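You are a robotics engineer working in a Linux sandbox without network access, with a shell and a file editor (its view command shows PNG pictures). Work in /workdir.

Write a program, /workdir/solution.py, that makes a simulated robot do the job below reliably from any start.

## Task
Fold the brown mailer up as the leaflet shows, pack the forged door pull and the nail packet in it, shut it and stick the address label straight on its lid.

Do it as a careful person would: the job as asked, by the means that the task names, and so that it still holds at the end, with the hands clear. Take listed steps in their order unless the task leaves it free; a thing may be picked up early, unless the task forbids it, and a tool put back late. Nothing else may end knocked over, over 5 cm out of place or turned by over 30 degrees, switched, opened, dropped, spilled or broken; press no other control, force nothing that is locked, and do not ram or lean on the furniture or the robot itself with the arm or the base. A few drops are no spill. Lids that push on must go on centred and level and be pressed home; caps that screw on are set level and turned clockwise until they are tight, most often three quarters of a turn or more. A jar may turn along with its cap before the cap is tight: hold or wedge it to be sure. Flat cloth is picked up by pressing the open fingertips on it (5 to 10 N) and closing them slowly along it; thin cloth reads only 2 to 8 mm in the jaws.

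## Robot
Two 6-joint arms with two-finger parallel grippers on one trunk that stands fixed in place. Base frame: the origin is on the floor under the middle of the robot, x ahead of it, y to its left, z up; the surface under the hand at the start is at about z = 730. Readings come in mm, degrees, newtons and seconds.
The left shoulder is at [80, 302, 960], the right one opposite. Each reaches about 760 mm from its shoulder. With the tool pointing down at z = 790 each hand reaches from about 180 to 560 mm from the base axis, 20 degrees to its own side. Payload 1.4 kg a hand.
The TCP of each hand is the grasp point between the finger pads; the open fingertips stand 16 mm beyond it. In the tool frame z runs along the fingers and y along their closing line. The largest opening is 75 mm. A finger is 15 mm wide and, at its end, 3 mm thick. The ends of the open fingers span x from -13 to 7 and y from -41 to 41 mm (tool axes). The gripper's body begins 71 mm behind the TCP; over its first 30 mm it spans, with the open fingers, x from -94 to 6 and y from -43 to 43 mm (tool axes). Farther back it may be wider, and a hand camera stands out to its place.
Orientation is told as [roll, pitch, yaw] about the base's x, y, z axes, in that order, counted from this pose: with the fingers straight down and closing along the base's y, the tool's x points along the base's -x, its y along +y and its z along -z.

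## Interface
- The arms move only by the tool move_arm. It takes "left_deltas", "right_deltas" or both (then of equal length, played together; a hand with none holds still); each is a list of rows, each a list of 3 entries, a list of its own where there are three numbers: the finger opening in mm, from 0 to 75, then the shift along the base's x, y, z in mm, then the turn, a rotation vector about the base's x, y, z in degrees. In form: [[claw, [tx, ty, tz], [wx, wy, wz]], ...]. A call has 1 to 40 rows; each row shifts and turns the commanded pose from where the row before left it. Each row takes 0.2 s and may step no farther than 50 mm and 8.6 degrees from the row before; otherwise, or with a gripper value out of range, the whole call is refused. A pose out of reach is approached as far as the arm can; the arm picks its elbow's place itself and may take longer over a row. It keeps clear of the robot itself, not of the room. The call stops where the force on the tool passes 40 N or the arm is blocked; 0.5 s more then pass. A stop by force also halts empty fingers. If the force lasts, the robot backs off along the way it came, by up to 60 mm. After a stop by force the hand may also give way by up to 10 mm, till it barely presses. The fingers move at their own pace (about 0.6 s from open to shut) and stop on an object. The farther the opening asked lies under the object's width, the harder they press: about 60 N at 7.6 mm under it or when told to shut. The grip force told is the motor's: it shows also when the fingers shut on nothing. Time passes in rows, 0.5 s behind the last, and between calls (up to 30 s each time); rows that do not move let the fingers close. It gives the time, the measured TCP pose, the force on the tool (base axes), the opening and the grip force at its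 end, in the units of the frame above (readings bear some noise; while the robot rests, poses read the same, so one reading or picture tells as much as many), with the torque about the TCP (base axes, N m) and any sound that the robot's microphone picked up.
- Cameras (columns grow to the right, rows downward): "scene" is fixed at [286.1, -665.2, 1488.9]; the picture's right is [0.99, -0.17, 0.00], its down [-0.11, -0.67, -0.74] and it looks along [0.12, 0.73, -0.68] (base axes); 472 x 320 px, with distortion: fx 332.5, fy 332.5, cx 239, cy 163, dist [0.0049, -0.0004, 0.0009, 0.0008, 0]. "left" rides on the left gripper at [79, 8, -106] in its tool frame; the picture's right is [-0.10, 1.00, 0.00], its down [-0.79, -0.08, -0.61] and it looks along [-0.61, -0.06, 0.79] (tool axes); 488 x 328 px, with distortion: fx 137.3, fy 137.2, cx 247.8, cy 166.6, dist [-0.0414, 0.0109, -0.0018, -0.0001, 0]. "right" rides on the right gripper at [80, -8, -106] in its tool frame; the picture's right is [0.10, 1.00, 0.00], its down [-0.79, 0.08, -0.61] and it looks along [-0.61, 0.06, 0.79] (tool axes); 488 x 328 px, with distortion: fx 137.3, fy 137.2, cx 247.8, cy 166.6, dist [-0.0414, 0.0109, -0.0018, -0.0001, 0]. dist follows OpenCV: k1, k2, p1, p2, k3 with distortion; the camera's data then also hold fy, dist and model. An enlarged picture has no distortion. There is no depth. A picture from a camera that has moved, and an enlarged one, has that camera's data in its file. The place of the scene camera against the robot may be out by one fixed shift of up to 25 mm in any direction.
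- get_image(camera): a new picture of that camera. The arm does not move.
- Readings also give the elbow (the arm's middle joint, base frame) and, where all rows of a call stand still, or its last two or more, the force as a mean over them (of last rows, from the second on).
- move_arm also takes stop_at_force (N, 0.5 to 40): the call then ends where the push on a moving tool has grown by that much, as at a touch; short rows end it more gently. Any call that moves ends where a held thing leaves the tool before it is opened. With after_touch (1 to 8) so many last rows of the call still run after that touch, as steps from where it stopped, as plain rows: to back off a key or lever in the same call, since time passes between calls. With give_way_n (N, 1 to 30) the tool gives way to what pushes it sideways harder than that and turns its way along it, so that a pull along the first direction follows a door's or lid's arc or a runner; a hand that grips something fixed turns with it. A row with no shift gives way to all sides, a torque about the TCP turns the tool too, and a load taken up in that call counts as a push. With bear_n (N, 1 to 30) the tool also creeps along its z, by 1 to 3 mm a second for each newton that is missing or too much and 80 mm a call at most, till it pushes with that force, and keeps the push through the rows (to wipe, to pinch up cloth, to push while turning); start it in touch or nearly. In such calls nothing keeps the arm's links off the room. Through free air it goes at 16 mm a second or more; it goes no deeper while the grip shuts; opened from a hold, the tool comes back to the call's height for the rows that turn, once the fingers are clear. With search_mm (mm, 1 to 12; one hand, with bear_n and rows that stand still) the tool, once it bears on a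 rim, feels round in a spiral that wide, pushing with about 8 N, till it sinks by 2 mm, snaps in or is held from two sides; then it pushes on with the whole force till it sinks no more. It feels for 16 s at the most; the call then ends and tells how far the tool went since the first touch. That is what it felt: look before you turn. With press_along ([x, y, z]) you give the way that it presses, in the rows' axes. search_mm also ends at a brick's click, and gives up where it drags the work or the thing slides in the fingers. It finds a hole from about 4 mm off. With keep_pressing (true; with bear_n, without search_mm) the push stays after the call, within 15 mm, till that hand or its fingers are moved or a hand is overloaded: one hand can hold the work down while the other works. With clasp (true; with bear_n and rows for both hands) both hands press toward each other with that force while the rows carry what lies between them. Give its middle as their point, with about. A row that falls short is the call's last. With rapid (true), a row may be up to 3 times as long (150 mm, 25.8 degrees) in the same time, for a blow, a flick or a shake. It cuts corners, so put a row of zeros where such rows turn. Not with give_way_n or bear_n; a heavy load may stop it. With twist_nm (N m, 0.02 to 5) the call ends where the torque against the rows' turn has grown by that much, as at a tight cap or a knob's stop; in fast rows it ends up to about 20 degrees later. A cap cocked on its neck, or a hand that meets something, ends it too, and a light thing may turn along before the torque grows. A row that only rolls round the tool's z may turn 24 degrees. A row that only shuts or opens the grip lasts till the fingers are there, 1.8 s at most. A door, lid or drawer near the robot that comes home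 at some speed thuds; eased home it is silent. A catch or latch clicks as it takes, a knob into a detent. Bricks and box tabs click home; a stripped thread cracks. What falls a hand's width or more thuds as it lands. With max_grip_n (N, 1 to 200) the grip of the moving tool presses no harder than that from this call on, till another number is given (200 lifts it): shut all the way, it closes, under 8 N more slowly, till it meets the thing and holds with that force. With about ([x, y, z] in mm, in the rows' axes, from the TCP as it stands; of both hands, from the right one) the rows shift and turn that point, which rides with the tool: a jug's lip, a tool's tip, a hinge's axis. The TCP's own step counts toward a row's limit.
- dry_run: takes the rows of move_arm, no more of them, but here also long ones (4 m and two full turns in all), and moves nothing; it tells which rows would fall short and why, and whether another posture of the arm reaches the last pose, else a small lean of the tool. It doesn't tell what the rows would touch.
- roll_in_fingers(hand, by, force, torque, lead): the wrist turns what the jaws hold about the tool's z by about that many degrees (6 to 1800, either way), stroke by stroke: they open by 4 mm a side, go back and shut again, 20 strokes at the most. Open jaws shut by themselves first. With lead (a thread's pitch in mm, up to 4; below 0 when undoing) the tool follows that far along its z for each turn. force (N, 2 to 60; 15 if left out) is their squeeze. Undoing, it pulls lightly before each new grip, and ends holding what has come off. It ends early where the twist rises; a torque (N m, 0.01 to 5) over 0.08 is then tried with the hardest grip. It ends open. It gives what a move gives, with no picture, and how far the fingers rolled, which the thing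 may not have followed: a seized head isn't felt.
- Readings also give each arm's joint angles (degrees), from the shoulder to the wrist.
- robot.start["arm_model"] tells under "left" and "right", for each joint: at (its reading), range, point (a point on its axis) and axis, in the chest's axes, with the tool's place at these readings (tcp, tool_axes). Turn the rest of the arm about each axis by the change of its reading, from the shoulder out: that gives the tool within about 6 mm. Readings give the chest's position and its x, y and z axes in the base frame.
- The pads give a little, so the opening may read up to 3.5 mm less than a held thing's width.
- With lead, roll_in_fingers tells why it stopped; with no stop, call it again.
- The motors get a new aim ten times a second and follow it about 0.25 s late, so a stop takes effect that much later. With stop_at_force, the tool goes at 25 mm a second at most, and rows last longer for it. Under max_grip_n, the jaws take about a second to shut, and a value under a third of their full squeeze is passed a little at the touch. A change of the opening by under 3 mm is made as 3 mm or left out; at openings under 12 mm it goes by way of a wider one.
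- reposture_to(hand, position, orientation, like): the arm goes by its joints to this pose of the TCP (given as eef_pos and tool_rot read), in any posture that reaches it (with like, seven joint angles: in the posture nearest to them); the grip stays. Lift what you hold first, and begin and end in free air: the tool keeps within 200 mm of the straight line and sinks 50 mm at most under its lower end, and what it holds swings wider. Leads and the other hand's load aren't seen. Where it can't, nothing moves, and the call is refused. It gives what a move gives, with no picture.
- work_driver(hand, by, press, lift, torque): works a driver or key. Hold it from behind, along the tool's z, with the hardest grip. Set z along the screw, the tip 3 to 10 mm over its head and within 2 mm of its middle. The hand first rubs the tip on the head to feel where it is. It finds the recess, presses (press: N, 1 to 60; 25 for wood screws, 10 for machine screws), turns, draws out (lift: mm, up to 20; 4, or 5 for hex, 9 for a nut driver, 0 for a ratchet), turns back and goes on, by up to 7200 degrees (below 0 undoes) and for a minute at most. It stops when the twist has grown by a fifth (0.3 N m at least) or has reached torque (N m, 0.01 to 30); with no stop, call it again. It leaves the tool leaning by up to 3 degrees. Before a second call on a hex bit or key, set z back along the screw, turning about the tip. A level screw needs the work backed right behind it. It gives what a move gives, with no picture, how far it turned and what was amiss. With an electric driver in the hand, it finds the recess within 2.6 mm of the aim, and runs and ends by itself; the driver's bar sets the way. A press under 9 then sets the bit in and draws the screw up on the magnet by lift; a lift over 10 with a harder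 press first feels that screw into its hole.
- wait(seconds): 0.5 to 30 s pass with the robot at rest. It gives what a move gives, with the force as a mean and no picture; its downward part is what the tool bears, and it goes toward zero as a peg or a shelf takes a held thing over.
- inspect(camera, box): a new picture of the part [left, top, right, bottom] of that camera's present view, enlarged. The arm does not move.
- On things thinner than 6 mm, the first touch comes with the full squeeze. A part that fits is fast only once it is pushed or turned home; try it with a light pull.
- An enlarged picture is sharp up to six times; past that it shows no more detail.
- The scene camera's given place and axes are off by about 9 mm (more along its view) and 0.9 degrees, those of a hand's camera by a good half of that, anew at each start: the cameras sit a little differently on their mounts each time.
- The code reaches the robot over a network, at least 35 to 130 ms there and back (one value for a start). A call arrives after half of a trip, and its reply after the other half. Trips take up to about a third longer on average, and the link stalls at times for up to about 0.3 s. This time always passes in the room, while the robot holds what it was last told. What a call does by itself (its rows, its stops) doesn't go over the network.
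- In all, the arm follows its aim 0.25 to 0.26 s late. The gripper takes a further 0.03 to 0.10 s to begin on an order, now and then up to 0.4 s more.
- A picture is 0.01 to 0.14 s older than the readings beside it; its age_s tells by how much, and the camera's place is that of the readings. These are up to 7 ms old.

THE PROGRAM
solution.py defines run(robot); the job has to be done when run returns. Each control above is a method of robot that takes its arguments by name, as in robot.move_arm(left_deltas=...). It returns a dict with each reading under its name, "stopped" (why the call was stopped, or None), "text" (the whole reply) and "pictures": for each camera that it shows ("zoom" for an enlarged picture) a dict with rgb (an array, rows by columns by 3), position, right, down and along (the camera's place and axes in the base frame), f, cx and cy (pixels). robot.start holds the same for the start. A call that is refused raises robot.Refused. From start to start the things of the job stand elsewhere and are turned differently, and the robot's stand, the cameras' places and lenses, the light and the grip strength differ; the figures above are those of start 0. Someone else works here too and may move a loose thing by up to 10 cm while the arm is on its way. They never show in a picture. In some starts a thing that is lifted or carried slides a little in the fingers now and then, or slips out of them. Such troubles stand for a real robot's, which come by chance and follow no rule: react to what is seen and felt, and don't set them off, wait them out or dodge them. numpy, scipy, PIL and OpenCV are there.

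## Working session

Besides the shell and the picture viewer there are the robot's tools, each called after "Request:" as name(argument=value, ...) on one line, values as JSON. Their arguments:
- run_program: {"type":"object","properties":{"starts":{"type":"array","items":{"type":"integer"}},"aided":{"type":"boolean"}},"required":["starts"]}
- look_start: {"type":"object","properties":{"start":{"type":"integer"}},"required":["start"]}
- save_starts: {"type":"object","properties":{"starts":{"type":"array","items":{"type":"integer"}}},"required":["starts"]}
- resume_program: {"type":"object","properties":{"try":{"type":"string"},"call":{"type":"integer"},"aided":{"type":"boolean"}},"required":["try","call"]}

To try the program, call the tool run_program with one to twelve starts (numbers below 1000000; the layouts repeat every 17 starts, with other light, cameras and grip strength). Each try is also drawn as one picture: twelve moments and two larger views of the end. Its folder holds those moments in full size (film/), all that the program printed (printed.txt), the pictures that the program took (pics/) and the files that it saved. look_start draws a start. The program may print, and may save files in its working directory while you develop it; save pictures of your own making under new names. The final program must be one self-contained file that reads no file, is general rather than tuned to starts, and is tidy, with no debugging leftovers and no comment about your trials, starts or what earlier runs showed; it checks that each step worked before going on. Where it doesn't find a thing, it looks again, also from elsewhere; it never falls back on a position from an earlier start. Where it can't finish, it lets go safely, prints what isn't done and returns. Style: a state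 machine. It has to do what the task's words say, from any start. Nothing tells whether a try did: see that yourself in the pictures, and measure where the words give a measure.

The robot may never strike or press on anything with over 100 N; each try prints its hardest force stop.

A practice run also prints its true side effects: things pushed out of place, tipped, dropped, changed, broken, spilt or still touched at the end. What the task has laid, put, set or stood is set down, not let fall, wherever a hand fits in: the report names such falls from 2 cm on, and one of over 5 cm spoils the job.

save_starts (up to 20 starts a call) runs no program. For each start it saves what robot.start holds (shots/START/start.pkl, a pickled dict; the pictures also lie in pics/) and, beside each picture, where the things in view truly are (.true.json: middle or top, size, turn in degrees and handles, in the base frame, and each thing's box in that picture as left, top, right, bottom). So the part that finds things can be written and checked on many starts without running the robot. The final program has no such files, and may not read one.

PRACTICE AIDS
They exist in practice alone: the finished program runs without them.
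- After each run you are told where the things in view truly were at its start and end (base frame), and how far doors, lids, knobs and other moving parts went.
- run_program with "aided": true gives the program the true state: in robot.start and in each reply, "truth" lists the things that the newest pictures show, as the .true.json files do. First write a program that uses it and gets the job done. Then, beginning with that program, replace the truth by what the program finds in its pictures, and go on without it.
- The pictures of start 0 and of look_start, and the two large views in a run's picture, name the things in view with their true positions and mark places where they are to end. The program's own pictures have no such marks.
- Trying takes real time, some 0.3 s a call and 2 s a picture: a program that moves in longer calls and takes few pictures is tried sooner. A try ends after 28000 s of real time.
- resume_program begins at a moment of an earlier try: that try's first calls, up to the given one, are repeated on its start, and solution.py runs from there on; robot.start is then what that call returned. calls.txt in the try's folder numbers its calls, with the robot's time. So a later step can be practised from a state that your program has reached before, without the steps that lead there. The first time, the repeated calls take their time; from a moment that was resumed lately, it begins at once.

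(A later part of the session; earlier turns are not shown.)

Request:
run_program(starts=[211,212,213,214,215,216,217,218,219,220,221,222], aided=false)

```text
start 211: the program ran to its end; ended at 1611 s after 762 calls; force stops 0; side effects: none; picture: runs/108_start211/film.png
truly, at the start (base frame, mm): brown mailer middle [405.0, 13.0, 731.0], turned 25.0 degrees; forged door pull middle [584.0, 341.0, 744.0], turned -150.0 degrees; brown mailer inside top [403.0, 17.0, 733.0], turned 25.0 degrees; nail packet middle [479.0, 441.0, 739.0], turned 16.0 degrees; address label middle [334.0, -326.0, 805.0], turned -96.0 degrees; brown mailer left inner wall middle [249.0, -59.0, 731.0], turned to 0.0 degrees (shut 90.0, open 0.0); brown mailer left wall top middle [275.0, -47.0, 731.0], turned to 0.0 degrees (shut 90.0, open 0.0); brown mailer left outer wall middle [301.0, -35.0, 731.0], turned to -0.0 degrees (shut 90.0, open 0.0); brown mailer left front ear middle [339.0, -103.0, 731.0], turned to -0.0 degrees (shut 90.0, open 0.0); brown mailer left back ear middle [273.0, 38.0, 731.0], turned to 0.0 degrees (shut 90.0, open 0.0); brown mailer front wall middle [438.0, -59.0, 731.0], turned to 0.0 degrees (shut 90.0, open 0.0); brown mailer back wall middle [371.0, 85.0, 731.0], turned to -0.0 degrees (shut 90.0, open 0.0); brown mailer left lid wing middle [251.0, 117.0, 731.0], turned to 0.0 degrees (shut 90.0, open 0.0); brown mailer lid middle [338.0, 156.0, 731.0], turned to -0.0 degrees (shut 90.0, open 0.0); label feeder middle [394.0, -332.0, 767.0], turned -96.0 degrees; brown mailer right front ear middle [536.0, -12.0, 731.0], turned to -0.0 degrees (shut 90.0, open 0.0)
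truly, at the end (base frame, mm): brown mailer middle [380.0, 44.0, 731.0], turned -89.0 degrees; forged door pull middle [360.0, 43.0, 747.0], turned 91.0 degrees; brown mailer inside top [384.0, 44.0, 733.0], turned -89.0 degrees; address label middle [376.0, 42.0, 782.0], turned -91.0 degrees; brown mailer lid middle [381.0, 44.0, 780.0], turned to 91.5 degrees (shut 90.0, open 0.0); brown mailer front wall middle [326.0, 43.0, 757.0], turned to 89.4 degrees (shut 90.0, open 0.0); brown mailer tuck flap middle [329.0, 43.0, 756.0], turned to 88.0 degrees (shut 90.0, open 0.0); brown mailer right wall top middle [382.0, -41.0, 783.0], turned to 80.6 degrees (shut 90.0, open 0.0); brown mailer left wall top middle [379.0, 129.0, 783.0], turned to 80.7 degrees (shut 90.0, open 0.0); brown mailer right lid wing middle [382.0, -31.0, 762.0], turned to 97.6 degrees (shut 90.0, open 0.0); brown mailer left lid wing middle [380.0, 118.0, 762.0], turned to 97.8 degrees (shut 90.0, open 0.0); brown mailer right inner wall middle [382.0, -38.0, 759.0], turned to 98.5 degrees (shut 90.0, open 0.0); brown mailer left inner wall middle [379.0, 125.0, 759.0], turned to 98.4 degrees (shut 90.0, open 0.0); brown mailer back wall middle [434.0, 45.0, 757.0], turned to 91.0 degrees (shut 90.0, open 0.0); brown mailer right outer wall middle [382.0, -45.0, 757.0], turned to 89.5 degrees (shut 90.0, open 0.0); brown mailer left outer wall middle [379.0, 132.0, 757.0], turned to 89.5 degrees (shut 90.0, open 0.0)
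truly, parts that move: brown mailer left inner wall turns from 90 (shut) to 0 (open) degrees: 0 at the start, 0 to 108.3 on the way, 98.4 at the end; brown mailer left wall top turns from 90 (shut) to 0 (open) degrees: 0 at the start, 0 to 99.3 on the way, 80.7 at the end; brown mailer left outer wall turns from 90 (shut) to 0 (open) degrees: -0 at the start, -0 to 90.5 on the way, 89.5 at the end; brown mailer left front ear turns from 90 (shut) to 0 (open) degrees: -0 at the start, -66.1 to 148.6 on the way, 89.5 at the end; brown mailer left back ear turns from 90 (shut) to 0 (open) degrees: 0 at the start, -53.5 to 140 on the way, 89.5 at the end; brown mailer front wall turns from 90 (shut) to 0 (open) degrees: 0 at the start, 0 to 156.9 on the way, 89.4 at the end; brown mailer back wall turns from 90 (shut) to 0 (open) degrees: -0 at the start, -0.2 to 154.7 on the way, 91 at the end; brown mailer left lid wing turns from 90 (shut) to 0 (open) degrees: 0 at the start, 0 to 168.3 on the way, 97.8 at the end

start 212: the program ran to its end; ended at 1713 s after 853 calls; force stops 0; side effects: none; picture: runs/108_start212/film.png
truly, at the start (base frame, mm): brown mailer middle [382.0, 119.0, 731.0], turned -60.0 degrees; forged door pull middle [339.0, 445.0, 744.0], turned -83.0 degrees; brown mailer inside top [385.0, 121.0, 733.0], turned -60.0 degrees; nail packet middle [511.0, 391.0, 739.0], turned 145.0 degrees; address label middle [451.0, -119.0, 805.0], turned -123.0 degrees; brown mailer front wall middle [313.0, 80.0, 731.0], turned to 0.0 degrees (shut 90.0, open 0.0); brown mailer right front ear middle [368.0, -14.0, 731.0], turned to -0.0 degrees (shut 90.0, open 0.0); brown mailer left inner wall middle [297.0, 268.0,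 731.0], turned to 0.0 degrees (shut 90.0, open 0.0); brown mailer left wall top middle [311.0, 243.0, 731.0], turned to 0.0 degrees (shut 90.0, open 0.0); brown mailer left front ear middle [260.0, 174.0, 731.0], turned to -0.0 degrees (shut 90.0, open 0.0); brown mailer right outer wall middle [439.0, 20.0, 731.0], turned to -0.0 degrees (shut 90.0, open 0.0); brown mailer left outer wall middle [325.0, 218.0, 731.0], turned to -0.0 degrees (shut 90.0, open 0.0); brown mailer right wall top middle [453.0, -5.0, 731.0], turned to 0.0 degrees (shut 90.0, open 0.0); brown mailer left back ear middle [396.0, 252.0, 731.0], turned to 0.0 degrees (shut 90.0, open 0.0); brown mailer right inner wall middle [467.0, -29.0, 731.0], turned to 0.0 degrees (shut 90.0, open 0.0); brown mailer back wall middle [451.0, 159.0, 731.0], turned to -0.0 degrees (shut 90.0, open 0.0)
truly, at the end (base frame, mm): brown mailer middle [380.0, 50.0, 731.0], turned -96.0 degrees; brown mailer inside top [384.0, 49.0, 733.0], turned -96.0 degrees; address label middle [378.0, 47.0, 782.0], turned -96.0 degrees; brown mailer lid middle [381.0, 49.0, 780.0], turned to 91.5 degrees (shut 90.0, open 0.0); brown mailer front wall middle [326.0, 55.0, 757.0], turned to 89.4 degrees (shut 90.0, open 0.0); brown mailer tuck flap middle [329.0, 54.0, 756.0], turned to 88.0 degrees (shut 90.0, open 0.0); brown mailer left wall top middle [388.0, 134.0, 783.0], turned to 80.6 degrees (shut 90.0, open 0.0); brown mailer right wall top middle [371.0, -35.0, 783.0], turned to 81.9 degrees (shut 90.0, open 0.0); brown mailer left lid wing middle [388.0, 125.0, 762.0], turned to 94.3 degrees (shut 90.0, open 0.0); brown mailer right lid wing middle [373.0, -25.0, 762.0], turned to 96.3 degrees (shut 90.0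, open 0.0); brown mailer left inner wall middle [388.0, 131.0, 759.0], turned to 98.5 degrees (shut 90.0, open 0.0); brown mailer right inner wall middle [372.0, -31.0, 758.0], turned to 97.2 degrees (shut 90.0, open 0.0); brown mailer back wall middle [433.0, 44.0, 757.0], turned to 91.0 degrees (shut 90.0, open 0.0); brown mailer left outer wall middle [389.0, 138.0, 757.0], turned to 89.5 degrees (shut 90.0, open 0.0); brown mailer right outer wall middle [371.0, -39.0, 757.0], turned to 89.5 degrees (shut 90.0, open 0.0); label feeder middle [501.0, -151.0, 767.0], turned -123.0 degrees
truly, parts that move: brown mailer front wall turns from 90 (shut) to 0 (open) degrees: 0 at the start, -0.1 to 158.6 on the way, 89.4 at the end; brown mailer right front ear turns from 90 (shut) to 0 (open) degrees: -0 at the start, -71.4 to 142.7 on the way, 89.5 at the end; brown mailer left inner wall turns from 90 (shut) to 0 (open) degrees: 0 at the start, 0 to 111.8 on the way, 98.5 at the end; brown mailer left wall top turns from 90 (shut) to 0 (open) degrees: 0 at the start, 0 to 99.1 on the way, 80.6 at the end; brown mailer left front ear turns from 90 (shut) to 0 (open) degrees: -0 at the start, -71.4 to 152.5 on the way, 89.5 at the end; brown mailer right outer wall turns from 90 (shut) to 0 (open) degrees: -0 at the start, -0 to 90.5 on the way, 89.5 at the end; brown mailer left outer wall turns from 90 (shut) to 0 (open) degrees: -0 at the start, -0.8 to 90.5 on the way, 89.5 at the end; brown mailer right wall top turns from 90 (shut) to 0 (open) degrees: 0 at the start, 0 to 99.4 on the way, 81.9 at the end
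front_wall: the front wall does not stay upright

start 213: the program ran to its end; ended at 1424 s after 752 calls; force stops 0; side effects: none; picture: runs/108_start213/film.png
truly, at the start (base frame, mm): brown mailer middle [415.0, 78.0, 731.0], turned -111.0 degrees; forged door pull middle [519.0, 365.0, 744.0], turned 118.0 degrees; brown mailer inside top [419.0, 77.0, 733.0], turned -111.0 degrees; nail packet middle [407.0, 354.0, 739.0], turned 157.0 degrees; address label middle [586.0, -218.0, 805.0], turned -87.0 degrees; brown mailer left front ear middle [381.0, 207.0, 731.0], turned to -0.0 degrees (shut 90.0, open 0.0); brown mailer front wall middle [341.0, 107.0, 731.0], turned to 0.0 degrees (shut 90.0, open 0.0); brown mailer left outer wall middle [456.0, 184.0, 731.0], turned to -0.0 degrees (shut 90.0, open 0.0); brown mailer left wall top middle [466.0, 211.0, 731.0], turned to 0.0 degrees (shut 90.0, open 0.0); brown mailer left inner wall middle [477.0, 238.0, 731.0], turned to 0.0 degrees (shut 90.0, open 0.0); brown mailer left back ear middle [527.0, 151.0, 731.0], turned to 0.0 degrees (shut 90.0, open 0.0); brown mailer right front ear middle [303.0, 5.0, 731.0], turned to -0.0 degrees (shut 90.0, open 0.0); brown mailer back wall middle [489.0, 49.0, 731.0], turned to -0.0 degrees (shut 90.0, open 0.0); brown mailer right outer wall middle [374.0, -28.0, 731.0], turned to -0.0 degrees (shut 90.0, open 0.0); brown mailer right wall top middle [363.0, -55.0, 731.0], turned to 0.0 degrees (shut 90.0, open 0.0); brown mailer left lid wing middle [597.0, 110.0, 731.0], turned to 0.0 degrees (shut 90.0, open 0.0)
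truly, at the end (base frame, mm): brown mailer middle [389.0, 53.0, 731.0], turned -97.0 degrees; forged door pull middle [368.0, 50.0, 747.0], turned 84.0 degrees; brown mailer inside top [393.0, 52.0, 733.0], turned -97.0 degrees; nail packet middle [409.0, 52.0, 742.0], turned 83.0 degrees; address label middle [386.0, 55.0, 782.0], turned -98.0 degrees; brown mailer lid middle [390.0, 53.0, 780.0], turned to 91.5 degrees (shut 90.0, open 0.0); brown mailer front wall middle [335.0, 59.0, 757.0], turned to 89.4 degrees (shut 90.0, open 0.0); brown mailer tuck flap middle [338.0, 59.0, 756.0], turned to 88.0 degrees (shut 90.0, open 0.0); brown mailer right wall top middle [379.0, -32.0, 782.0], turned to 92.0 degrees (shut 90.0, open 0.0); brown mailer left wall top middle [399.0, 137.0, 783.0], turned to 80.9 degrees (shut 90.0, open 0.0); brown mailer right lid wing middle [380.0, -22.0, 762.0], turned to 95.3 degrees (shut 90.0, open 0.0); brown mailer left lid wing middle [398.0, 128.0, 762.0], turned to 94.2 degrees (shut 90.0, open 0.0); brown mailer right inner wall middle [379.0, -28.0, 757.0], turned to 87.2 degrees (shut 90.0, open 0.0); brown mailer left inner wall middle [399.0, 134.0, 759.0], turned to 98.2 degrees (shut 90.0, open 0.0); brown mailer back wall middle [442.0, 46.0, 757.0], turned to 91.0 degrees (shut 90.0, open 0.0); brown mailer right outer wall middle [379.0, -35.0, 757.0], turned to 89.4 degrees (shut 90.0, open 0.0)
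truly, parts that move: brown mailer left front ear turns from 90 (shut) to 0 (open) degrees: -0 at the start, -74.2 to 148.2 on the way, 89.5 at the end; brown mailer front wall turns from 90 (shut) to 0 (open) degrees: 0 at the start, 0 to 159.5 on the way, 89.4 at the end; brown mailer left outer wall turns from 90 (shut) to 0 (open) degrees: -0 at the start, -0 to 90.5 on the way, 89.5 at the end; brown mailer left wall top turns from 90 (shut) to 0 (open) degrees: 0 at the start, -0.3 to 98.7 on the way, 80.9 at the end; brown mailer left inner wall turns from 90 (shut) to 0 (open) degrees: 0 at the start, 0 to 109 on the way, 98.2 at the end; brown mailer left back ear turns from 90 (shut) to 0 (open) degrees: 0 at the start, -57.1 to 138 on the way, 89.5 at the end; brown mailer right front ear turns from 90 (shut) to 0 (open) degrees: -0 at the start, -74.2 to 150.8 on the way, 89.5 at the end; brown mailer back wall turns from 90 (shut) to 0 (open) degrees: -0 at the start, -0.3 to 155.8 on the way, 91 at the end

start 214: the program ran to its end; ended at 1494 s after 781 calls; force stops 0; side effects: none; picture: runs/108_start214/film.png
truly, at the start (base frame, mm): brown mailer middle [349.0, -67.0, 731.0], turned -31.0 degrees; forged door pull middle [459.0, 312.0, 744.0], turned 134.0 degrees; brown mailer inside top [351.0, -63.0, 733.0], turned -31.0 degrees; nail packet middle [305.0, 314.0, 739.0], turned -96.0 degrees; address label middle [534.0, -330.0, 805.0], turned -53.0 degrees; brown mailer left lid wing middle [347.0, 119.0, 731.0], turned to 0.0 degrees (shut 90.0, open 0.0); brown mailer tuck flap middle [467.0, 133.0, 731.0], turned to -0.0 degrees (shut 90.0, open 0.0); brown mailer lid middle [429.0, 69.0, 731.0],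 turned to -0.0 degrees (shut 90.0, open 0.0); brown mailer left back ear middle [295.0, 56.0, 731.0], turned to 0.0 degrees (shut 90.0, open 0.0); brown mailer back wall middle [389.0, 2.0, 731.0], turned to -0.0 degrees (shut 90.0, open 0.0); brown mailer left front ear middle [216.0, -79.0, 731.0], turned to -0.0 degrees (shut 90.0, open 0.0); brown mailer front wall middle [308.0, -135.0, 731.0], turned to 0.0 degrees (shut 90.0, open 0.0); brown mailer left outer wall middle [250.0, -9.0, 731.0], turned to -0.0 degrees (shut 90.0, open 0.0); brown mailer right lid wing middle [511.0, 22.0, 731.0], turned to 0.0 degrees (shut 90.0, open 0.0); brown mailer left wall top middle [226.0, 6.0, 731.0], turned to 0.0 degrees (shut 90.0, open 0.0); brown mailer left inner wall middle [201.0, 20.0, 731.0], turned to 0.0 degrees (shut 90.0, open 0.0)
truly, at the end (base frame, mm): brown mailer middle [378.0, 43.0, 731.0], turned -91.0 degrees; forged door pull middle [353.0, 42.0, 747.0], turned 90.0 degrees; brown mailer inside top [382.0, 43.0, 733.0], turned -91.0 degrees; address label middle [380.0, 41.0, 782.0], turned -91.0 degrees; brown mailer lid middle [378.0, 43.0, 780.0], turned to 91.4 degrees (shut 90.0, open 0.0); brown mailer front wall middle [324.0, 43.0, 757.0], turned to 89.3 degrees (shut 90.0, open 0.0); brown mailer tuck flap middle [327.0, 43.0, 756.0], turned to 88.0 degrees (shut 90.0, open 0.0); brown mailer left wall top middle [379.0, 128.0, 783.0], turned to 80.5 degrees (shut 90.0, open 0.0); brown mailer right wall top middle [377.0, -43.0, 783.0], turned to 81.7 degrees (shut 90.0, open 0.0); brown mailer left lid wing middle [379.0, 117.0, 762.0], turned to 96.9 degrees (shut 90.0, open 0.0); brown mailer right lid wing middle [377.0, -33.0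, 762.0], turned to 95.7 degrees (shut 90.0, open 0.0); brown mailer left inner wall middle [379.0, 124.0, 759.0], turned to 98.6 degrees (shut 90.0, open 0.0); brown mailer right inner wall middle [377.0, -39.0, 758.0], turned to 97.4 degrees (shut 90.0, open 0.0); brown mailer back wall middle [431.0, 42.0, 757.0], turned to 91.1 degrees (shut 90.0, open 0.0); brown mailer left outer wall middle [379.0, 131.0, 757.0], turned to 89.5 degrees (shut 90.0, open 0.0); brown mailer right outer wall middle [377.0, -46.0, 757.0], turned to 89.5 degrees (shut 90.0, open 0.0)
truly, parts that move: brown mailer left lid wing turns from 90 (shut) to 0 (open) degrees: 0 at the start, 0 to 166.6 on the way, 96.9 at the end; brown mailer tuck flap turns from 90 (shut) to 0 (open) degrees: -0 at the start, -6.3 to 113.9 on the way, 88 at the end; brown mailer lid turns from 90 (shut) to 0 (open) degrees: -0 at the start, -26.3 to 91.4 on the way, 91.4 at the end; brown mailer left back ear turns from 90 (shut) to 0 (open) degrees: 0 at the start, -40.4 to 139.2 on the way, 89.5 at the end; brown mailer back wall turns from 90 (shut) to 0 (open) degrees: -0 at the start, -0.3 to 151.1 on the way, 91.1 at the end; brown mailer left front ear turns from 90 (shut) to 0 (open) degrees: -0 at the start, -68.9 to 149 on the way, 89.5 at the end; brown mailer front wall turns from 90 (shut) to 0 (open) degrees: 0 at the start, 0 to 157.8 on the way, 89.3 at the end; brown mailer left outer wall turns from 90 (shut) to 0 (open) degrees: -0 at the start, -0 to 90.5 on the way, 89.5 at the end

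start 215: the program ran to its end; ended at 1577 s after 794 calls; force stops 0; side effects: none; picture: runs/108_start215/film.png
truly, at the start (base frame, mm): brown mailer middle [388.0, 97.0, 731.0], turned 155.0 degrees; forged door pull middle [546.0, 308.0, 744.0], turned 96.0 degrees; brown mailer inside top [386.0, 93.0, 733.0], turned 155.0 degrees; nail packet middle [429.0, 301.0, 739.0], turned 3.0 degrees; address label middle [494.0, -269.0, 805.0], turned -87.0 degrees; brown mailer lid middle [321.0, -46.0, 731.0], turned to -0.0 degrees (shut 90.0, open 0.0); brown mailer right lid wing middle [234.0, -7.0, 731.0], turned to 0.0 degrees (shut 90.0, open 0.0); brown mailer tuck flap middle [289.0, -113.0, 731.0], turned to -0.0 degrees (shut 90.0, open 0.0); brown mailer right front ear middle [322.0, 213.0, 731.0], turned to -0.0 degrees (shut 90.0, open 0.0); brown mailer front wall middle [421.0, 169.0, 731.0], turned to 0.0 degrees (shut 90.0, open 0.0); brown mailer back wall middle [354.0, 25.0, 731.0], turned to -0.0 degrees (shut 90.0, open 0.0); brown mailer right back ear middle [256.0, 72.0, 731.0], turned to 0.0 degrees (shut 90.0, open 0.0); brown mailer left lid wing middle [407.0, -87.0, 731.0], turned to 0.0 degrees (shut 90.0, open 0.0); brown mailer right outer wall middle [284.0, 145.0, 731.0], turned to -0.0 degrees (shut 90.0, open 0.0); brown mailer right wall top middle [258.0, 157.0, 731.0], turned to 0.0 degrees (shut 90.0, open 0.0); brown mailer right inner wall middle [232.0, 169.0, 731.0], turned to 0.0 degrees (shut 90.0, open 0.0)
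truly, at the end (base frame, mm): brown mailer middle [375.0, 58.0, 731.0], turned -94.0 degrees; forged door pull middle [353.0, 65.0, 747.0], turned -94.0 degrees; brown mailer inside top [379.0, 57.0, 733.0], turned -94.0 degrees; address label middle [373.0, 58.0, 782.0], turned -95.0 degrees; brown mailer lid middle [375.0, 58.0, 780.0], turned to 91.5 degrees (shut 90.0, open 0.0); brown mailer front wall middle [321.0, 61.0, 757.0], turned to 89.4 degrees (shut 90.0, open 0.0); brown mailer tuck flap middle [324.0, 61.0, 756.0], turned to 88.0 degrees (shut 90.0, open 0.0); brown mailer right wall top middle [369.0, -27.0, 783.0], turned to 81.7 degrees (shut 90.0, open 0.0); brown mailer left wall top middle [381.0, 143.0, 783.0], turned to 80.8 degrees (shut 90.0, open 0.0); brown mailer right lid wing middle [370.0, -17.0, 762.0], turned to 97.5 degrees (shut 90.0, open 0.0); brown mailer left lid wing middle [380.0, 133.0, 762.0], turned to 95.0 degrees (shut 90.0, open 0.0); brown mailer right inner wall middle [369.0, -23.0, 758.0], turned to 97.4 degrees (shut 90.0, open 0.0); brown mailer left inner wall middle [380.0, 139.0, 759.0], turned to 98.3 degrees (shut 90.0, open 0.0); brown mailer back wall middle [428.0, 54.0, 757.0], turned to 91.0 degrees (shut 90.0, open 0.0); brown mailer right outer wall middle [369.0, -31.0, 757.0], turned to 89.5 degrees (shut 90.0, open 0.0); brown mailer left outer wall middle [381.0, 146.0, 757.0], turned to 89.5 degrees (shut 90.0, open 0.0)
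truly, parts that move: brown mailer lid turns from 90 (shut) to 0 (open) degrees: -0 at the start, -26.1 to 91.5 on the way, 91.5 at the end; brown mailer right lid wing turns from 90 (shut) to 0 (open) degrees: 0 at the start, -1.5 to 167.3 on the way, 97.5 at the end; brown mailer tuck flap turns from 90 (shut) to 0 (open) degrees: -0 at the start, -8.2 to 114.4 on the way, 88 at the end; brown mailer right front ear turns from 90 (shut) to 0 (open) degrees: -0 at the start, -71.8 to 150.5 on the way, 89.5 at the end; brown mailer front wall turns from 90 (shut) to 0 (open) degrees: 0 at the start, 0 to 158.7 on the way, 89.4 at the end; brown mailer back wall turns from 90 (shut) to 0 (open) degrees: -0 at the start, -0.3 to 155.3 on the way, 91 at the end; brown mailer right back ear turns from 90 (shut) to 0 (open) degrees: 0 at the start, -55.4 to 139.5 on the way, 89.5 at the end; brown mailer left lid wing turns from 90 (shut) to 0 (open) degrees: 0 at the start, 0 to 163.4 on the way, 95 at the end

start 216: the program ran to its end; ended at 1752 s after 807 calls; force stops 0; side effects: none; picture: runs/108_start216/film.png
truly, at the start (base frame, mm): brown mailer middle [306.0, -54.0, 731.0], turned 27.0 degrees; forged door pull middle [383.0, 319.0, 744.0], turned 81.0 degrees; brown mailer inside top [304.0, -50.0, 733.0], turned 27.0 degrees; nail packet middle [246.0, 270.0, 739.0], turned -62.0 degrees; address label middle [302.0, -328.0, 805.0], turned -72.0 degrees; brown mailer right lid wing middle [320.0, 131.0, 731.0], turned to 0.0 degrees (shut 90.0, open 0.0); brown mailer right back ear middle [368.0, 65.0, 731.0], turned to 0.0 degrees (shut 90.0, open 0.0); brown mailer tuck flap middle [202.0, 153.0, 731.0], turned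 to -0.0 degrees (shut 90.0, open 0.0); brown mailer lid middle [236.0, 87.0, 731.0], turned to -0.0 degrees (shut 90.0, open 0.0); brown mailer front wall middle [342.0, -125.0, 731.0], turned to 0.0 degrees (shut 90.0, open 0.0); brown mailer left front ear middle [244.0, -172.0, 731.0], turned to -0.0 degrees (shut 90.0, open 0.0); brown mailer back wall middle [270.0, 17.0, 731.0], turned to -0.0 degrees (shut 90.0, open 0.0); brown mailer left outer wall middle [204.0, -105.0, 731.0], turned to -0.0 degrees (shut 90.0, open 0.0); brown mailer right wall top middle [434.0, 10.0, 731.0], turned to 0.0 degrees (shut 90.0, open 0.0); brown mailer right inner wall middle [459.0, 23.0, 731.0], turned to 0.0 degrees (shut 90.0, open 0.0); brown mailer right front ear middle [438.0, -75.0, 731.0], turned to -0.0 degrees (shut 90.0, open 0.0)
truly, at the end (base frame, mm): brown mailer middle [379.0, 40.0, 731.0], turned -89.0 degrees; forged door pull middle [357.0, 43.0, 747.0], turned -89.0 degrees; brown mailer inside top [383.0, 40.0, 733.0], turned -89.0 degrees; address label middle [378.0, 40.0, 782.0], turned 88.0 degrees; brown mailer lid middle [380.0, 40.0, 780.0], turned to 91.5 degrees (shut 90.0, open 0.0); brown mailer front wall middle [325.0, 39.0, 757.0], turned to 89.4 degrees (shut 90.0, open 0.0); brown mailer tuck flap middle [328.0, 38.0, 756.0], turned to 88.0 degrees (shut 90.0, open 0.0); brown mailer right wall top middle [381.0, -46.0, 783.0], turned to 80.5 degrees (shut 90.0, open 0.0); brown mailer left wall top middle [378.0, 125.0, 783.0], turned to 80.9 degrees (shut 90.0, open 0.0); brown mailer left lid wing middle [378.0, 115.0, 762.0], turned to 95.4 degrees (shut 90.0, open 0.0); brown mailer right inner wall middle [380.0, -42.0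, 759.0], turned to 98.6 degrees (shut 90.0, open 0.0); brown mailer left inner wall middle [378.0, 121.0, 759.0], turned to 98.2 degrees (shut 90.0, open 0.0); brown mailer back wall middle [433.0, 41.0, 757.0], turned to 91.0 degrees (shut 90.0, open 0.0); brown mailer right outer wall middle [381.0, -49.0, 757.0], turned to 89.5 degrees (shut 90.0, open 0.0); brown mailer left outer wall middle [377.0, 128.0, 757.0], turned to 89.5 degrees (shut 90.0, open 0.0); label feeder middle [359.0, -309.0, 767.0], turned -72.0 degrees
truly, parts that move: brown mailer right lid wing turns from 90 (shut) to 0 (open) degrees: 0 at the start, -0.2 to 166.1 on the way, 96.3 at the end; brown mailer right back ear turns from 90 (shut) to 0 (open) degrees: 0 at the start, -54.7 to 143.1 on the way, 89.5 at the end; brown mailer tuck flap turns from 90 (shut) to 0 (open) degrees: -0 at the start, -3.1 to 118.1 on the way, 88 at the end; brown mailer lid turns from 90 (shut) to 0 (open) degrees: -0 at the start, -29 to 91.5 on the way, 91.5 at the end; brown mailer front wall turns from 90 (shut) to 0 (open) degrees: 0 at the start, 0 to 159.9 on the way, 89.4 at the end; brown mailer left front ear turns from 90 (shut) to 0 (open) degrees: -0 at the start, -75.4 to 149.3 on the way, 89.5 at the end; brown mailer back wall turns from 90 (shut) to 0 (open) degrees: -0 at the start, -0.3 to 155 on the way, 91 at the end; brown mailer left outer wall turns from 90 (shut) to 0 (open) degrees: -0 at the start, -0 to 90.5 on the way, 89.5 at the end

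start 217: the program ran to its end; ended at 1520 s after 804 calls; force stops 0; side effects: none; picture: runs/108_start217/film.png
truly, at the start (base frame, mm): brown mailer middle [439.0, 127.0, 731.0], turned 141.0 degrees; forged door pull middle [475.0, 286.0, 744.0], turned -7.0 degrees; brown mailer inside top [437.0, 123.0, 733.0], turned 141.0 degrees; nail packet middle [590.0, 365.0, 739.0], turned -127.0 degrees; address label middle [559.0, -180.0, 805.0], turned -87.0 degrees; brown mailer tuck flap middle [293.0, -54.0, 731.0], turned to -0.0 degrees (shut 90.0, open 0.0); brown mailer lid middle [340.0, 4.0, 731.0], turned to -0.0 degrees (shut 90.0, open 0.0); brown mailer right lid wing middle [265.0, 63.0, 731.0], turned to 0.0 degrees (shut 90.0, open 0.0); brown mailer left lid wing middle [414.0, -57.0, 731.0], turned to 0.0 degrees (shut 90.0, open 0.0); brown mailer back wall middle [389.0, 65.0, 731.0], turned to -0.0 degrees (shut 90.0, open 0.0); brown mailer right back ear middle [306.0, 134.0, 731.0], turned to 0.0 degrees (shut 90.0, open 0.0); brown mailer left back ear middle [474.0, -2.0, 731.0], turned to 0.0 degrees (shut 90.0, open 0.0); brown mailer right outer wall middle [350.0, 198.0, 731.0], turned to -0.0 degrees (shut 90.0, open 0.0); brown mailer left outer wall middle [528.0, 55.0, 731.0], turned to -0.0 degrees (shut 90.0, open 0.0); brown mailer right wall top middle [328.0, 216.0, 731.0], turned to 0.0 degrees (shut 90.0, open 0.0); brown mailer left wall top middle [550.0, 37.0, 731.0], turned to 0.0 degrees (shut 90.0, open 0.0)
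truly, at the end (base frame, mm): brown mailer middle [384.0, 57.0, 731.0], turned -94.0 degrees; forged door pull middle [360.0, 61.0, 747.0], turned -92.0 degrees; brown mailer inside top [388.0, 56.0, 733.0], turned -94.0 degrees; address label middle [385.0, 59.0, 782.0], turned -94.0 degrees; brown mailer lid middle [384.0, 57.0, 780.0], turned to 91.5 degrees (shut 90.0, open 0.0); brown mailer front wall middle [330.0, 60.0, 757.0], turned to 89.4 degrees (shut 90.0, open 0.0); brown mailer tuck flap middle [333.0, 60.0, 756.0], turned to 88.0 degrees (shut 90.0, open 0.0); brown mailer right wall top middle [379.0, -28.0, 783.0], turned to 80.8 degrees (shut 90.0, open 0.0); brown mailer left wall top middle [389.0, 142.0, 783.0], turned to 80.8 degrees (shut 90.0, open 0.0); brown mailer right lid wing middle [379.0, -18.0, 762.0], turned to 97.2 degrees (shut 90.0, open 0.0); brown mailer left lid wing middle [389.0, 132.0, 762.0], turned to 95.0 degrees (shut 90.0, open 0.0); brown mailer right inner wall middle [379.0, -25.0, 759.0], turned to 98.3 degrees (shut 90.0, open 0.0); brown mailer left inner wall middle [389.0, 138.0, 759.0], turned to 98.3 degrees (shut 90.0, open 0.0); brown mailer back wall middle [437.0, 53.0, 757.0], turned to 91.0 degrees (shut 90.0, open 0.0); brown mailer right outer wall middle [378.0, -32.0, 757.0], turned to 89.5 degrees (shut 90.0, open 0.0); brown mailer left outer wall middle [389.0, 145.0, 757.0], turned to 89.5 degrees (shut 90.0, open 0.0)
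truly, parts that move: brown mailer tuck flap turns from 90 (shut) to 0 (open) degrees: -0 at the start, -5.6 to 113.4 on the way, 88 at the end; brown mailer lid turns from 90 (shut) to 0 (open) degrees: -0 at the start, -28.7 to 91.5 on the way, 91.5 at the end; brown mailer right lid wing turns from 90 (shut) to 0 (open) degrees: 0 at the start, -2.4 to 167.2 on the way, 97.2 at the end; brown mailer left lid wing turns from 90 (shut) to 0 (open) degrees: 0 at the start, -1.1 to 163.6 on the way, 95 at the end; brown mailer back wall turns from 90 (shut) to 0 (open) degrees: -0 at the start, -0.3 to 158.7 on the way, 91 at the end; brown mailer right back ear turns from 90 (shut) to 0 (open) degrees: 0 at the start, -66.7 to 141.7 on the way, 89.5 at the end; brown mailer left back ear turns from 90 (shut) to 0 (open) degrees: 0 at the start, -66.7 to 137 on the way, 89.5 at the end; brown mailer right outer wall turns from 90 (shut) to 0 (open) degrees: -0 at the start, -0.1 to 90.5 on the way, 89.5 at the end
curl_lid: the lid has not lifted

start 218: the program ran to its end; ended at 1590 s after 806 calls; force stops 0; side effects: none; picture: runs/108_start218/film.png
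truly, at the start (base frame, mm): brown mailer middle [369.0, 156.0, 731.0], turned 27.0 degrees; forged door pull middle [553.0, 464.0, 744.0], turned -70.0 degrees; brown mailer inside top [367.0, 160.0, 733.0], turned 27.0 degrees; nail packet middle [312.0, 448.0, 739.0], turned -19.0 degrees; address label middle [395.0, -119.0, 805.0], turned -87.0 degrees; brown mailer tuck flap middle [264.0, 363.0, 731.0], turned to -0.0 degrees (shut 90.0, open 0.0); brown mailer left front ear middle [307.0, 37.0, 731.0], turned to -0.0 degrees (shut 90.0, open 0.0); brown mailer lid middle [297.0, 297.0, 731.0], turned to -0.0 degrees (shut 90.0, open 0.0); brown mailer left inner wall middle [216.0, 79.0, 731.0], turned to -0.0 degrees (shut 90.0, open 0.0); brown mailer left wall top middle [241.0, 91.0, 731.0], turned to -0.0 degrees (shut 90.0, open 0.0); brown mailer left outer wall middle [267.0, 105.0, 731.0], turned to -0.0 degrees (shut 90.0, open 0.0); brown mailer right lid wing middle [382.0, 341.0, 731.0], turned to 0.0 degrees (shut 90.0, open 0.0); brown mailer left lid wing middle [212.0, 254.0, 731.0], turned to 0.0 degrees (shut 90.0, open 0.0); brown mailer front wall middle [405.0, 86.0, 731.0], turned to 0.0 degrees (shut 90.0, open 0.0); label feeder middle [456.0, -115.0, 767.0], turned -87.0 degrees; brown mailer back wall middle [332.0, 227.0, 731.0], turned to -0.0 degrees (shut 90.0, open 0.0)
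truly, at the end (base frame, mm): brown mailer middle [360.0, 56.0, 731.0], turned -94.0 degrees; brown mailer inside top [364.0, 56.0, 733.0], turned -94.0 degrees; address label middle [363.0, 55.0, 782.0], turned -92.0 degrees; brown mailer lid middle [361.0, 56.0, 780.0], turned to 91.5 degrees (shut 90.0, open 0.0); brown mailer front wall middle [306.0, 60.0, 757.0], turned to 89.4 degrees (shut 90.0, open 0.0); brown mailer tuck flap middle [309.0, 59.0, 756.0], turned to 88.0 degrees (shut 90.0, open 0.0); brown mailer right wall top middle [354.0, -29.0, 783.0], turned to 80.9 degrees (shut 90.0, open 0.0); brown mailer left wall top middle [366.0, 141.0, 783.0], turned to 80.5 degrees (shut 90.0, open 0.0); brown mailer right lid wing middle [355.0, -18.0, 762.0], turned to 96.9 degrees (shut 90.0, open 0.0); brown mailer left lid wing middle [365.0, 131.0, 762.0], turned to 95.6 degrees (shut 90.0, open 0.0); brown mailer right inner wall middle [354.0, -25.0, 759.0], turned to 98.2 degrees (shut 90.0, open 0.0); brown mailer left inner wall middle [366.0, 137.0, 759.0], turned to 98.6 degrees (shut 90.0, open 0.0); brown mailer back wall middle [413.0, 53.0, 757.0], turned to 91.0 degrees (shut 90.0, open 0.0); brown mailer right outer wall middle [354.0, -32.0, 757.0], turned to 89.5 degrees (shut 90.0, open 0.0); brown mailer left outer wall middle [366.0, 144.0, 757.0], turned to 89.5 degrees (shut 90.0, open 0.0); label feeder middle [456.0, -115.0, 767.0], turned -87.0 degrees
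truly, parts that move: brown mailer tuck flap turns from 90 (shut) to 0 (open) degrees: -0 at the start, -4.7 to 119.5 on the way, 88 at the end; brown mailer left front ear turns from 90 (shut) to 0 (open) degrees: -0 at the start, -72.2 to 151.3 on the way, 89.5 at the end; brown mailer lid turns from 90 (shut) to 0 (open) degrees: -0 at the start, -32.2 to 91.5 on the way, 91.5 at the end; brown mailer left inner wall turns from 90 (shut) to 0 (open) degrees: -0 at the start, -0 to 109.3 on the way, 98.6 at the end; brown mailer left wall top turns from 90 (shut) to 0 (open) degrees: -0 at the start, -0 to 99.2 on the way, 80.5 at the end; brown mailer left outer wall turns from 90 (shut) to 0 (open) degrees: -0 at the start, -0.9 to 90.5 on the way, 89.5 at the end; brown mailer right lid wing turns from 90 (shut) to 0 (open) degrees: 0 at the start, -0.3 to 167.6 on the way, 96.9 at the end; brown mailer left lid wing turns from 90 (shut) to 0 (open) degrees: 0 at the start, 0 to 164.7 on the way, 95.6 at the end

start 219: the program ran to its end; ended at 1790 s after 849 calls; force stops 0; side effects: none; picture: runs/108_start219/film.png
truly, at the start (base frame, mm): brown mailer middle [375.0, 75.0, 731.0], turned -153.0 degrees; forged door pull middle [609.0, 189.0, 744.0], turned -71.0 degrees; brown mailer inside top [377.0, 71.0, 733.0], turned -153.0 degrees; nail packet middle [448.0, 273.0, 739.0], turned -142.0 degrees; address label middle [373.0, -343.0, 805.0], turned -118.0 degrees; brown mailer right back ear middle [314.0, -44.0, 731.0], turned to 0.0 degrees (shut 90.0, open 0.0); brown mailer right wall top middle [248.0, 10.0, 731.0], turned to -0.0 degrees (shut 90.0, open 0.0); brown mailer right inner wall middle [223.0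, -3.0, 731.0], turned to -0.0 degrees (shut 90.0, open 0.0); brown mailer front wall middle [339.0, 145.0, 731.0], turned to 0.0 degrees (shut 90.0, open 0.0); brown mailer right outer wall middle [274.0, 23.0, 731.0], turned to -0.0 degrees (shut 90.0, open 0.0); brown mailer left front ear middle [436.0, 194.0, 731.0], turned to -0.0 degrees (shut 90.0, open 0.0); brown mailer right lid wing middle [363.0, -110.0, 731.0], turned to 0.0 degrees (shut 90.0, open 0.0); brown mailer right front ear middle [243.0, 95.0, 731.0], turned to -0.0 degrees (shut 90.0, open 0.0); brown mailer back wall middle [412.0, 4.0, 731.0], turned to -0.0 degrees (shut 90.0, open 0.0); brown mailer left outer wall middle [477.0, 127.0, 731.0], turned to -0.0 degrees (shut 90.0, open 0.0); brown mailer lid middle [447.0, -65.0, 731.0], turned to -0.0 degrees (shut 90.0, open 0.0)
truly, at the end (base frame, mm): brown mailer middle [378.0, 54.0, 731.0], turned -93.0 degrees; forged door pull middle [354.0, 59.0, 747.0], turned 87.0 degrees; brown mailer inside top [382.0, 54.0, 733.0], turned -93.0 degrees; nail packet middle [395.0, 52.0, 742.0], turned 87.0 degrees; address label middle [377.0, 53.0, 782.0], turned -92.0 degrees; brown mailer lid middle [379.0, 54.0, 780.0], turned to 91.5 degrees (shut 90.0, open 0.0); brown mailer front wall middle [324.0, 56.0, 757.0], turned to 89.4 degrees (shut 90.0, open 0.0); brown mailer tuck flap middle [327.0, 56.0, 756.0], turned to 88.0 degrees (shut 90.0, open 0.0); brown mailer right wall top middle [374.0, -31.0, 783.0], turned to 88.6 degrees (shut 90.0, open 0.0); brown mailer left wall top middle [382.0, 139.0, 783.0], turned to 80.4 degrees (shut 90.0, open 0.0); brown mailer right lid wing middle [375.0, -22.0, 762.0], turned to 94.0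 degrees (shut 90.0, open 0.0); brown mailer left lid wing middle [382.0, 129.0, 762.0], turned to 94.6 degrees (shut 90.0, open 0.0); brown mailer right inner wall middle [374.0, -27.0, 758.0], turned to 90.6 degrees (shut 90.0, open 0.0); brown mailer left inner wall middle [382.0, 135.0, 759.0], turned to 98.6 degrees (shut 90.0, open 0.0); brown mailer back wall middle [432.0, 51.0, 757.0], turned to 91.0 degrees (shut 90.0, open 0.0); brown mailer right outer wall middle [374.0, -35.0, 757.0], turned to 89.4 degrees (shut 90.0, open 0.0)
truly, parts that move: brown mailer right back ear turns from 90 (shut) to 0 (open) degrees: 0 at the start, -62.2 to 137.3 on the way, 89.5 at the end; brown mailer right wall top turns from 90 (shut) to 0 (open) degrees: -0 at the start, -0.2 to 99.4 on the way, 88.6 at the end; brown mailer right inner wall turns from 90 (shut) to 0 (open) degrees: -0 at the start, -0 to 110.9 on the way, 90.6 at the end; brown mailer front wall turns from 90 (shut) to 0 (open) degrees: 0 at the start, 0 to 158.6 on the way, 89.4 at the end; brown mailer right outer wall turns from 90 (shut) to 0 (open) degrees: -0 at the start, -0 to 90.6 on the way, 89.4 at the end; brown mailer left front ear turns from 90 (shut) to 0 (open) degrees: -0 at the start, -71.5 to 149.9 on the way, 89.5 at the end; brown mailer right lid wing turns from 90 (shut) to 0 (open) degrees: 0 at the start, 0 to 163.3 on the way, 94 at the end; brown mailer right front ear turns from 90 (shut) to 0 (open) degrees: -0 at the start, -71.5 to 149.9 on the way, 89.5 at the end

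start 220: the program ran to its end; ended at 1705 s after 843 calls; force stops 0; side effects: none; picture: runs/108_start220/film.png
truly, at the start (base frame, mm): brown mailer middle [261.0, 25.0, 731.0], turned -63.0 degrees; forged door pull middle [476.0, 294.0, 744.0], turned -105.0 degrees; brown mailer inside top [265.0, 27.0, 733.0], turned -63.0 degrees; nail packet middle [251.0, 351.0, 739.0], turned -64.0 degrees; address label middle [367.0, -215.0, 805.0], turned -92.0 degrees; brown mailer right outer wall middle [312.0, -77.0, 731.0], turned to -0.0 degrees (shut 90.0, open 0.0); brown mailer front wall middle [190.0, -10.0, 731.0], turned to 0.0 degrees (shut 90.0, open 0.0); brown mailer right front ear middle [240.0, -107.0, 731.0], turned to -0.0 degrees (shut 90.0, open 0.0); brown mailer back wall middle [332.0, 61.0, 731.0], turned to -0.0 degrees (shut 90.0, open 0.0); brown mailer right wall top middle [325.0, -102.0, 731.0], turned to 0.0 degrees (shut 90.0, open 0.0); brown mailer right back ear middle [380.0, -37.0, 731.0], turned to 0.0 degrees (shut 90.0, open 0.0); brown mailer right inner wall middle [338.0, -128.0, 731.0], turned to 0.0 degrees (shut 90.0, open 0.0); brown mailer left outer wall middle [210.0, 127.0, 731.0], turned to -0.0 degrees (shut 90.0, open 0.0); brown mailer left front ear middle [143.0, 87.0, 731.0], turned to -0.0 degrees (shut 90.0, open 0.0); brown mailer lid middle [402.0, 96.0, 731.0], turned to -0.0 degrees (shut 90.0, open 0.0); brown mailer left back ear middle [283.0, 157.0, 731.0], turned to 0.0 degrees (shut 90.0, open 0.0)
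truly, at the end (base frame, mm): brown mailer middle [371.0, 40.0, 731.0], turned -86.0 degrees; forged door pull middle [348.0, 41.0, 747.0], turned 95.0 degrees; brown mailer inside top [375.0, 41.0, 733.0], turned -86.0 degrees; address label middle [371.0, 41.0, 782.0], turned -86.0 degrees; brown mailer lid middle [371.0, 40.0, 780.0], turned to 91.5 degrees (shut 90.0, open 0.0); brown mailer front wall middle [317.0, 36.0, 757.0], turned to 89.3 degrees (shut 90.0, open 0.0); brown mailer tuck flap middle [320.0, 36.0, 756.0], turned to 88.0 degrees (shut 90.0, open 0.0); brown mailer left wall top middle [364.0, 125.0, 783.0], turned to 80.5 degrees (shut 90.0, open 0.0); brown mailer right wall top middle [377.0, -45.0, 783.0], turned to 82.0 degrees (shut 90.0, open 0.0); brown mailer left lid wing middle [365.0, 115.0, 762.0], turned to 95.2 degrees (shut 90.0, open 0.0); brown mailer left inner wall middle [365.0, 122.0, 759.0], turned to 98.6 degrees (shut 90.0, open 0.0); brown mailer back wall middle [424.0, 44.0, 757.0], turned to 91.1 degrees (shut 90.0, open 0.0); brown mailer right inner wall middle [377.0, -41.0, 758.0], turned to 97.1 degrees (shut 90.0, open 0.0); brown mailer left outer wall middle [364.0, 129.0, 757.0], turned to 89.5 degrees (shut 90.0, open 0.0); brown mailer right outer wall middle [377.0, -48.0, 757.0], turned to 89.5 degrees (shut 90.0, open 0.0); label feeder middle [427.0, -216.0, 767.0], turned -92.0 degrees
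truly, parts that move: brown mailer right outer wall turns from 90 (shut) to 0 (open) degrees: -0 at the start, -0 to 90.6 on the way, 89.5 at the end; brown mailer front wall turns from 90 (shut) to 0 (open) degrees: 0 at the start, 0 to 159 on the way, 89.3 at the end; brown mailer right front ear turns from 90 (shut) to 0 (open) degrees: -0 at the start, -72.7 to 144.5 on the way, 89.5 at the end; brown mailer back wall turns from 90 (shut) to 0 (open) degrees: -0 at the start, -0.2 to 156.4 on the way, 91.1 at the end; brown mailer right wall top turns from 90 (shut) to 0 (open) degrees: 0 at the start, -0.1 to 99.3 on the way, 82 at the end; brown mailer right back ear turns from 90 (shut) to 0 (open) degrees: 0 at the start, -59.3 to 139.2 on the way, 89.5 at the end; brown mailer right inner wall turns from 90 (shut) to 0 (open) degrees: 0 at the start, 0 to 106.2 on the way, 97.1 at the end; brown mailer left outer wall turns from 90 (shut) to 0 (open) degrees: -0 at the start, -0 to 90.5 on the way, 89.5 at the end
curl_lid: the pull has been moved

start 221: the program ran to its end; ended at 1651 s after 809 calls; force stops 0; side effects: none; picture: runs/108_start221/film.png
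truly, at the start (base frame, mm): brown mailer middle [461.0, 122.0, 731.0], turned -144.0 degrees; forged door pull middle [532.0, 425.0, 744.0], turned -133.0 degrees; brown mailer inside top [463.0, 119.0, 733.0], turned -144.0 degrees; nail packet middle [419.0, 307.0, 739.0], turned 31.0 degrees; address label middle [386.0, -305.0, 805.0], turned -126.0 degrees; brown mailer right inner wall middle [322.0, 22.0, 731.0], turned to 0.0 degrees (shut 90.0, open 0.0); brown mailer right wall top middle [345.0, 39.0, 731.0], turned to 0.0 degrees (shut 90.0, open 0.0); brown mailer right outer wall middle [369.0, 56.0, 731.0], turned to -0.0 degrees (shut 90.0, open 0.0); brown mailer right back ear middle [419.0, -4.0, 731.0], turned to 0.0 degrees (shut 90.0, open 0.0); brown mailer right front ear middle [327.0, 122.0, 731.0], turned to -0.0 degrees (shut 90.0, open 0.0); brown mailer right lid wing middle [477.0, -62.0, 731.0], turned to 0.0 degrees (shut 90.0, open 0.0); brown mailer back wall middle [508.0, 58.0, 731.0], turned to -0.0 degrees (shut 90.0, open 0.0); brown mailer front wall middle [415.0, 187.0, 731.0], turned to 0.0 degrees (shut 90.0, open 0.0); brown mailer lid middle [553.0, -5.0, 731.0], turned to -0.0 degrees (shut 90.0, open 0.0); brown mailer tuck flap middle [597.0, -65.0, 731.0], turned to -0.0 degrees (shut 90.0, open 0.0); label feeder middle [435.0, -341.0, 767.0], turned -126.0 degrees
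truly, at the end (base frame, mm): brown mailer middle [385.0, 55.0, 731.0], turned -93.0 degrees; forged door pull middle [362.0, 62.0, 747.0], turned 87.0 degrees; brown mailer inside top [389.0, 55.0, 733.0], turned -93.0 degrees; address label middle [384.0, 55.0, 782.0], turned -94.0 degrees; brown mailer lid middle [385.0, 55.0, 780.0], turned to 91.5 degrees (shut 90.0, open 0.0); brown mailer front wall middle [330.0, 59.0, 757.0], turned to 89.4 degrees (shut 90.0, open 0.0); brown mailer tuck flap middle [333.0, 58.0, 756.0], turned to 88.0 degrees (shut 90.0, open 0.0); brown mailer left wall top middle [390.0, 140.0, 783.0], turned to 80.5 degrees (shut 90.0, open 0.0); brown mailer right wall top middle [379.0, -30.0, 783.0], turned to 81.6 degrees (shut 90.0, open 0.0); brown mailer left lid wing middle [389.0, 131.0, 762.0], turned to 92.4 degrees (shut 90.0, open 0.0); brown mailer right lid wing middle [380.0, -20.0, 762.0], turned to 93.6 degrees (shut 90.0, open 0.0); brown mailer left inner wall middle [389.0, 137.0, 759.0], turned to 98.6 degrees (shut 90.0, open 0.0); brown mailer right inner wall middle [380.0, -26.0, 758.0], turned to 97.5 degrees (shut 90.0, open 0.0); brown mailer back wall middle [438.0, 52.0, 757.0], turned to 91.0 degrees (shut 90.0, open 0.0); brown mailer left outer wall middle [390.0, 144.0, 757.0], turned to 89.5 degrees (shut 90.0, open 0.0); brown mailer right outer wall middle [379.0, -33.0, 757.0], turned to 89.5 degrees (shut 90.0, open 0.0)
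truly, parts that move: brown mailer right inner wall turns from 90 (shut) to 0 (open) degrees: 0 at the start, 0 to 110.7 on the way, 97.5 at the end; brown mailer right wall top turns from 90 (shut) to 0 (open) degrees: 0 at the start, -0.1 to 99.5 on the way, 81.6 at the end; brown mailer right outer wall turns from 90 (shut) to 0 (open) degrees: -0 at the start, -0 to 90.6 on the way, 89.5 at the end; brown mailer right back ear turns from 90 (shut) to 0 (open) degrees: 0 at the start, -40.9 to 139.9 on the way, 89.5 at the end; brown mailer right front ear turns from 90 (shut) to 0 (open) degrees: -0 at the start, -72.5 to 146.6 on the way, 89.5 at the end; brown mailer right lid wing turns from 90 (shut) to 0 (open) degrees: 0 at the start, -1.7 to 163.8 on the way, 93.6 at the end; brown mailer back wall turns from 90 (shut) to 0 (open) degrees: -0 at the start, -0.2 to 151.3 on the way, 91 at the end; brown mailer front wall turns from 90 (shut) to 0 (open) degrees: 0 at the start, 0 to 158.9 on the way, 89.4 at the end

start 222: the program ran to its end; ended at 1694 s after 786 calls; force stops 0; side effects: none; picture: runs/108_start222/film.png
truly, at the start (base frame, mm): brown mailer middle [318.0, 23.0, 731.0], turned -88.0 degrees; forged door pull middle [439.0, 331.0, 744.0], turned 76.0 degrees; brown mailer inside top [322.0, 23.0, 733.0], turned -88.0 degrees; nail packet middle [279.0, 331.0, 739.0], turned -167.0 degrees; address label middle [395.0, -313.0, 805.0], turned -60.0 degrees; brown mailer right front ear middle [243.0, -88.0, 731.0], turned to -0.0 degrees (shut 90.0, open 0.0); brown mailer front wall middle [238.0, 21.0, 731.0], turned to 0.0 degrees (shut 90.0, open 0.0); brown mailer right outer wall middle [321.0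, -91.0, 731.0], turned to -0.0 degrees (shut 90.0, open 0.0); brown mailer right wall top middle [322.0, -119.0, 731.0], turned to 0.0 degrees (shut 90.0, open 0.0); brown mailer left inner wall middle [312.0, 194.0, 731.0], turned to 0.0 degrees (shut 90.0, open 0.0); brown mailer left wall top middle [313.0, 166.0, 731.0], turned to 0.0 degrees (shut 90.0, open 0.0); brown mailer right inner wall middle [323.0, -148.0, 731.0], turned to 0.0 degrees (shut 90.0, open 0.0); brown mailer left outer wall middle [314.0, 137.0, 731.0], turned to -0.0 degrees (shut 90.0, open 0.0); brown mailer right back ear middle [399.0, -82.0, 731.0], turned to 0.0 degrees (shut 90.0, open 0.0); brown mailer left back ear middle [392.0, 134.0, 731.0], turned to 0.0 degrees (shut 90.0, open 0.0); brown mailer back wall middle [397.0, 26.0, 731.0], turned to -0.0 degrees (shut 90.0, open 0.0)
truly, at the end (base frame, mm): brown mailer middle [370.0, 44.0, 731.0], turned -94.0 degrees; forged door pull middle [347.0, 49.0, 747.0], turned -95.0 degrees; brown mailer inside top [374.0, 44.0, 733.0], turned -94.0 degrees; address label middle [373.0, 44.0, 782.0], turned -96.0 degrees; brown mailer lid middle [371.0, 44.0, 780.0], turned to 91.5 degrees (shut 90.0, open 0.0); brown mailer front wall middle [316.0, 48.0, 757.0], turned to 89.4 degrees (shut 90.0, open 0.0); brown mailer tuck flap middle [319.0, 48.0, 756.0], turned to 88.0 degrees (shut 90.0, open 0.0); brown mailer left wall top middle [377.0, 129.0, 783.0], turned to 80.6 degrees (shut 90.0, open 0.0); brown mailer right wall top middle [364.0, -41.0, 783.0], turned to 80.6 degrees (shut 90.0, open 0.0); brown mailer left lid wing middle [376.0, 119.0, 762.0], turned to 96.6 degrees (shut 90.0, open 0.0); brown mailer right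 lid wing middle [365.0, -30.0, 762.0], turned to 96.9 degrees (shut 90.0, open 0.0); brown mailer left inner wall middle [376.0, 125.0, 759.0], turned to 98.5 degrees (shut 90.0, open 0.0); brown mailer right inner wall middle [364.0, -37.0, 759.0], turned to 98.5 degrees (shut 90.0, open 0.0); brown mailer back wall middle [424.0, 40.0, 757.0], turned to 91.0 degrees (shut 90.0, open 0.0); brown mailer left outer wall middle [377.0, 133.0, 757.0], turned to 89.5 degrees (shut 90.0, open 0.0); brown mailer right outer wall middle [364.0, -44.0, 757.0], turned to 89.5 degrees (shut 90.0, open 0.0)
truly, parts that move: brown mailer right front ear turns from 90 (shut) to 0 (open) degrees: -0 at the start, -72.4 to 150.9 on the way, 89.5 at the end; brown mailer front wall turns from 90 (shut) to 0 (open) degrees: 0 at the start, 0 to 158.9 on the way, 89.4 at the end; brown mailer right outer wall turns from 90 (shut) to 0 (open) degrees: -0 at the start, -0.1 to 90.6 on the way, 89.5 at the end; brown mailer right wall top turns from 90 (shut) to 0 (open) degrees: 0 at the start, -0.3 to 99.2 on the way, 80.6 at the end; brown mailer left inner wall turns from 90 (shut) to 0 (open) degrees: 0 at the start, 0 to 110.2 on the way, 98.5 at the end; brown mailer left wall top turns from 90 (shut) to 0 (open) degrees: 0 at the start, 0 to 99 on the way, 80.6 at the end; brown mailer right inner wall turns from 90 (shut) to 0 (open) degrees: 0 at the start, 0 to 110.2 on the way, 98.5 at the end; brown mailer left outer wall turns from 90 (shut) to 0 (open) degrees: -0 at the start, -0 to 90.5 on the way, 89.5 at the end
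```

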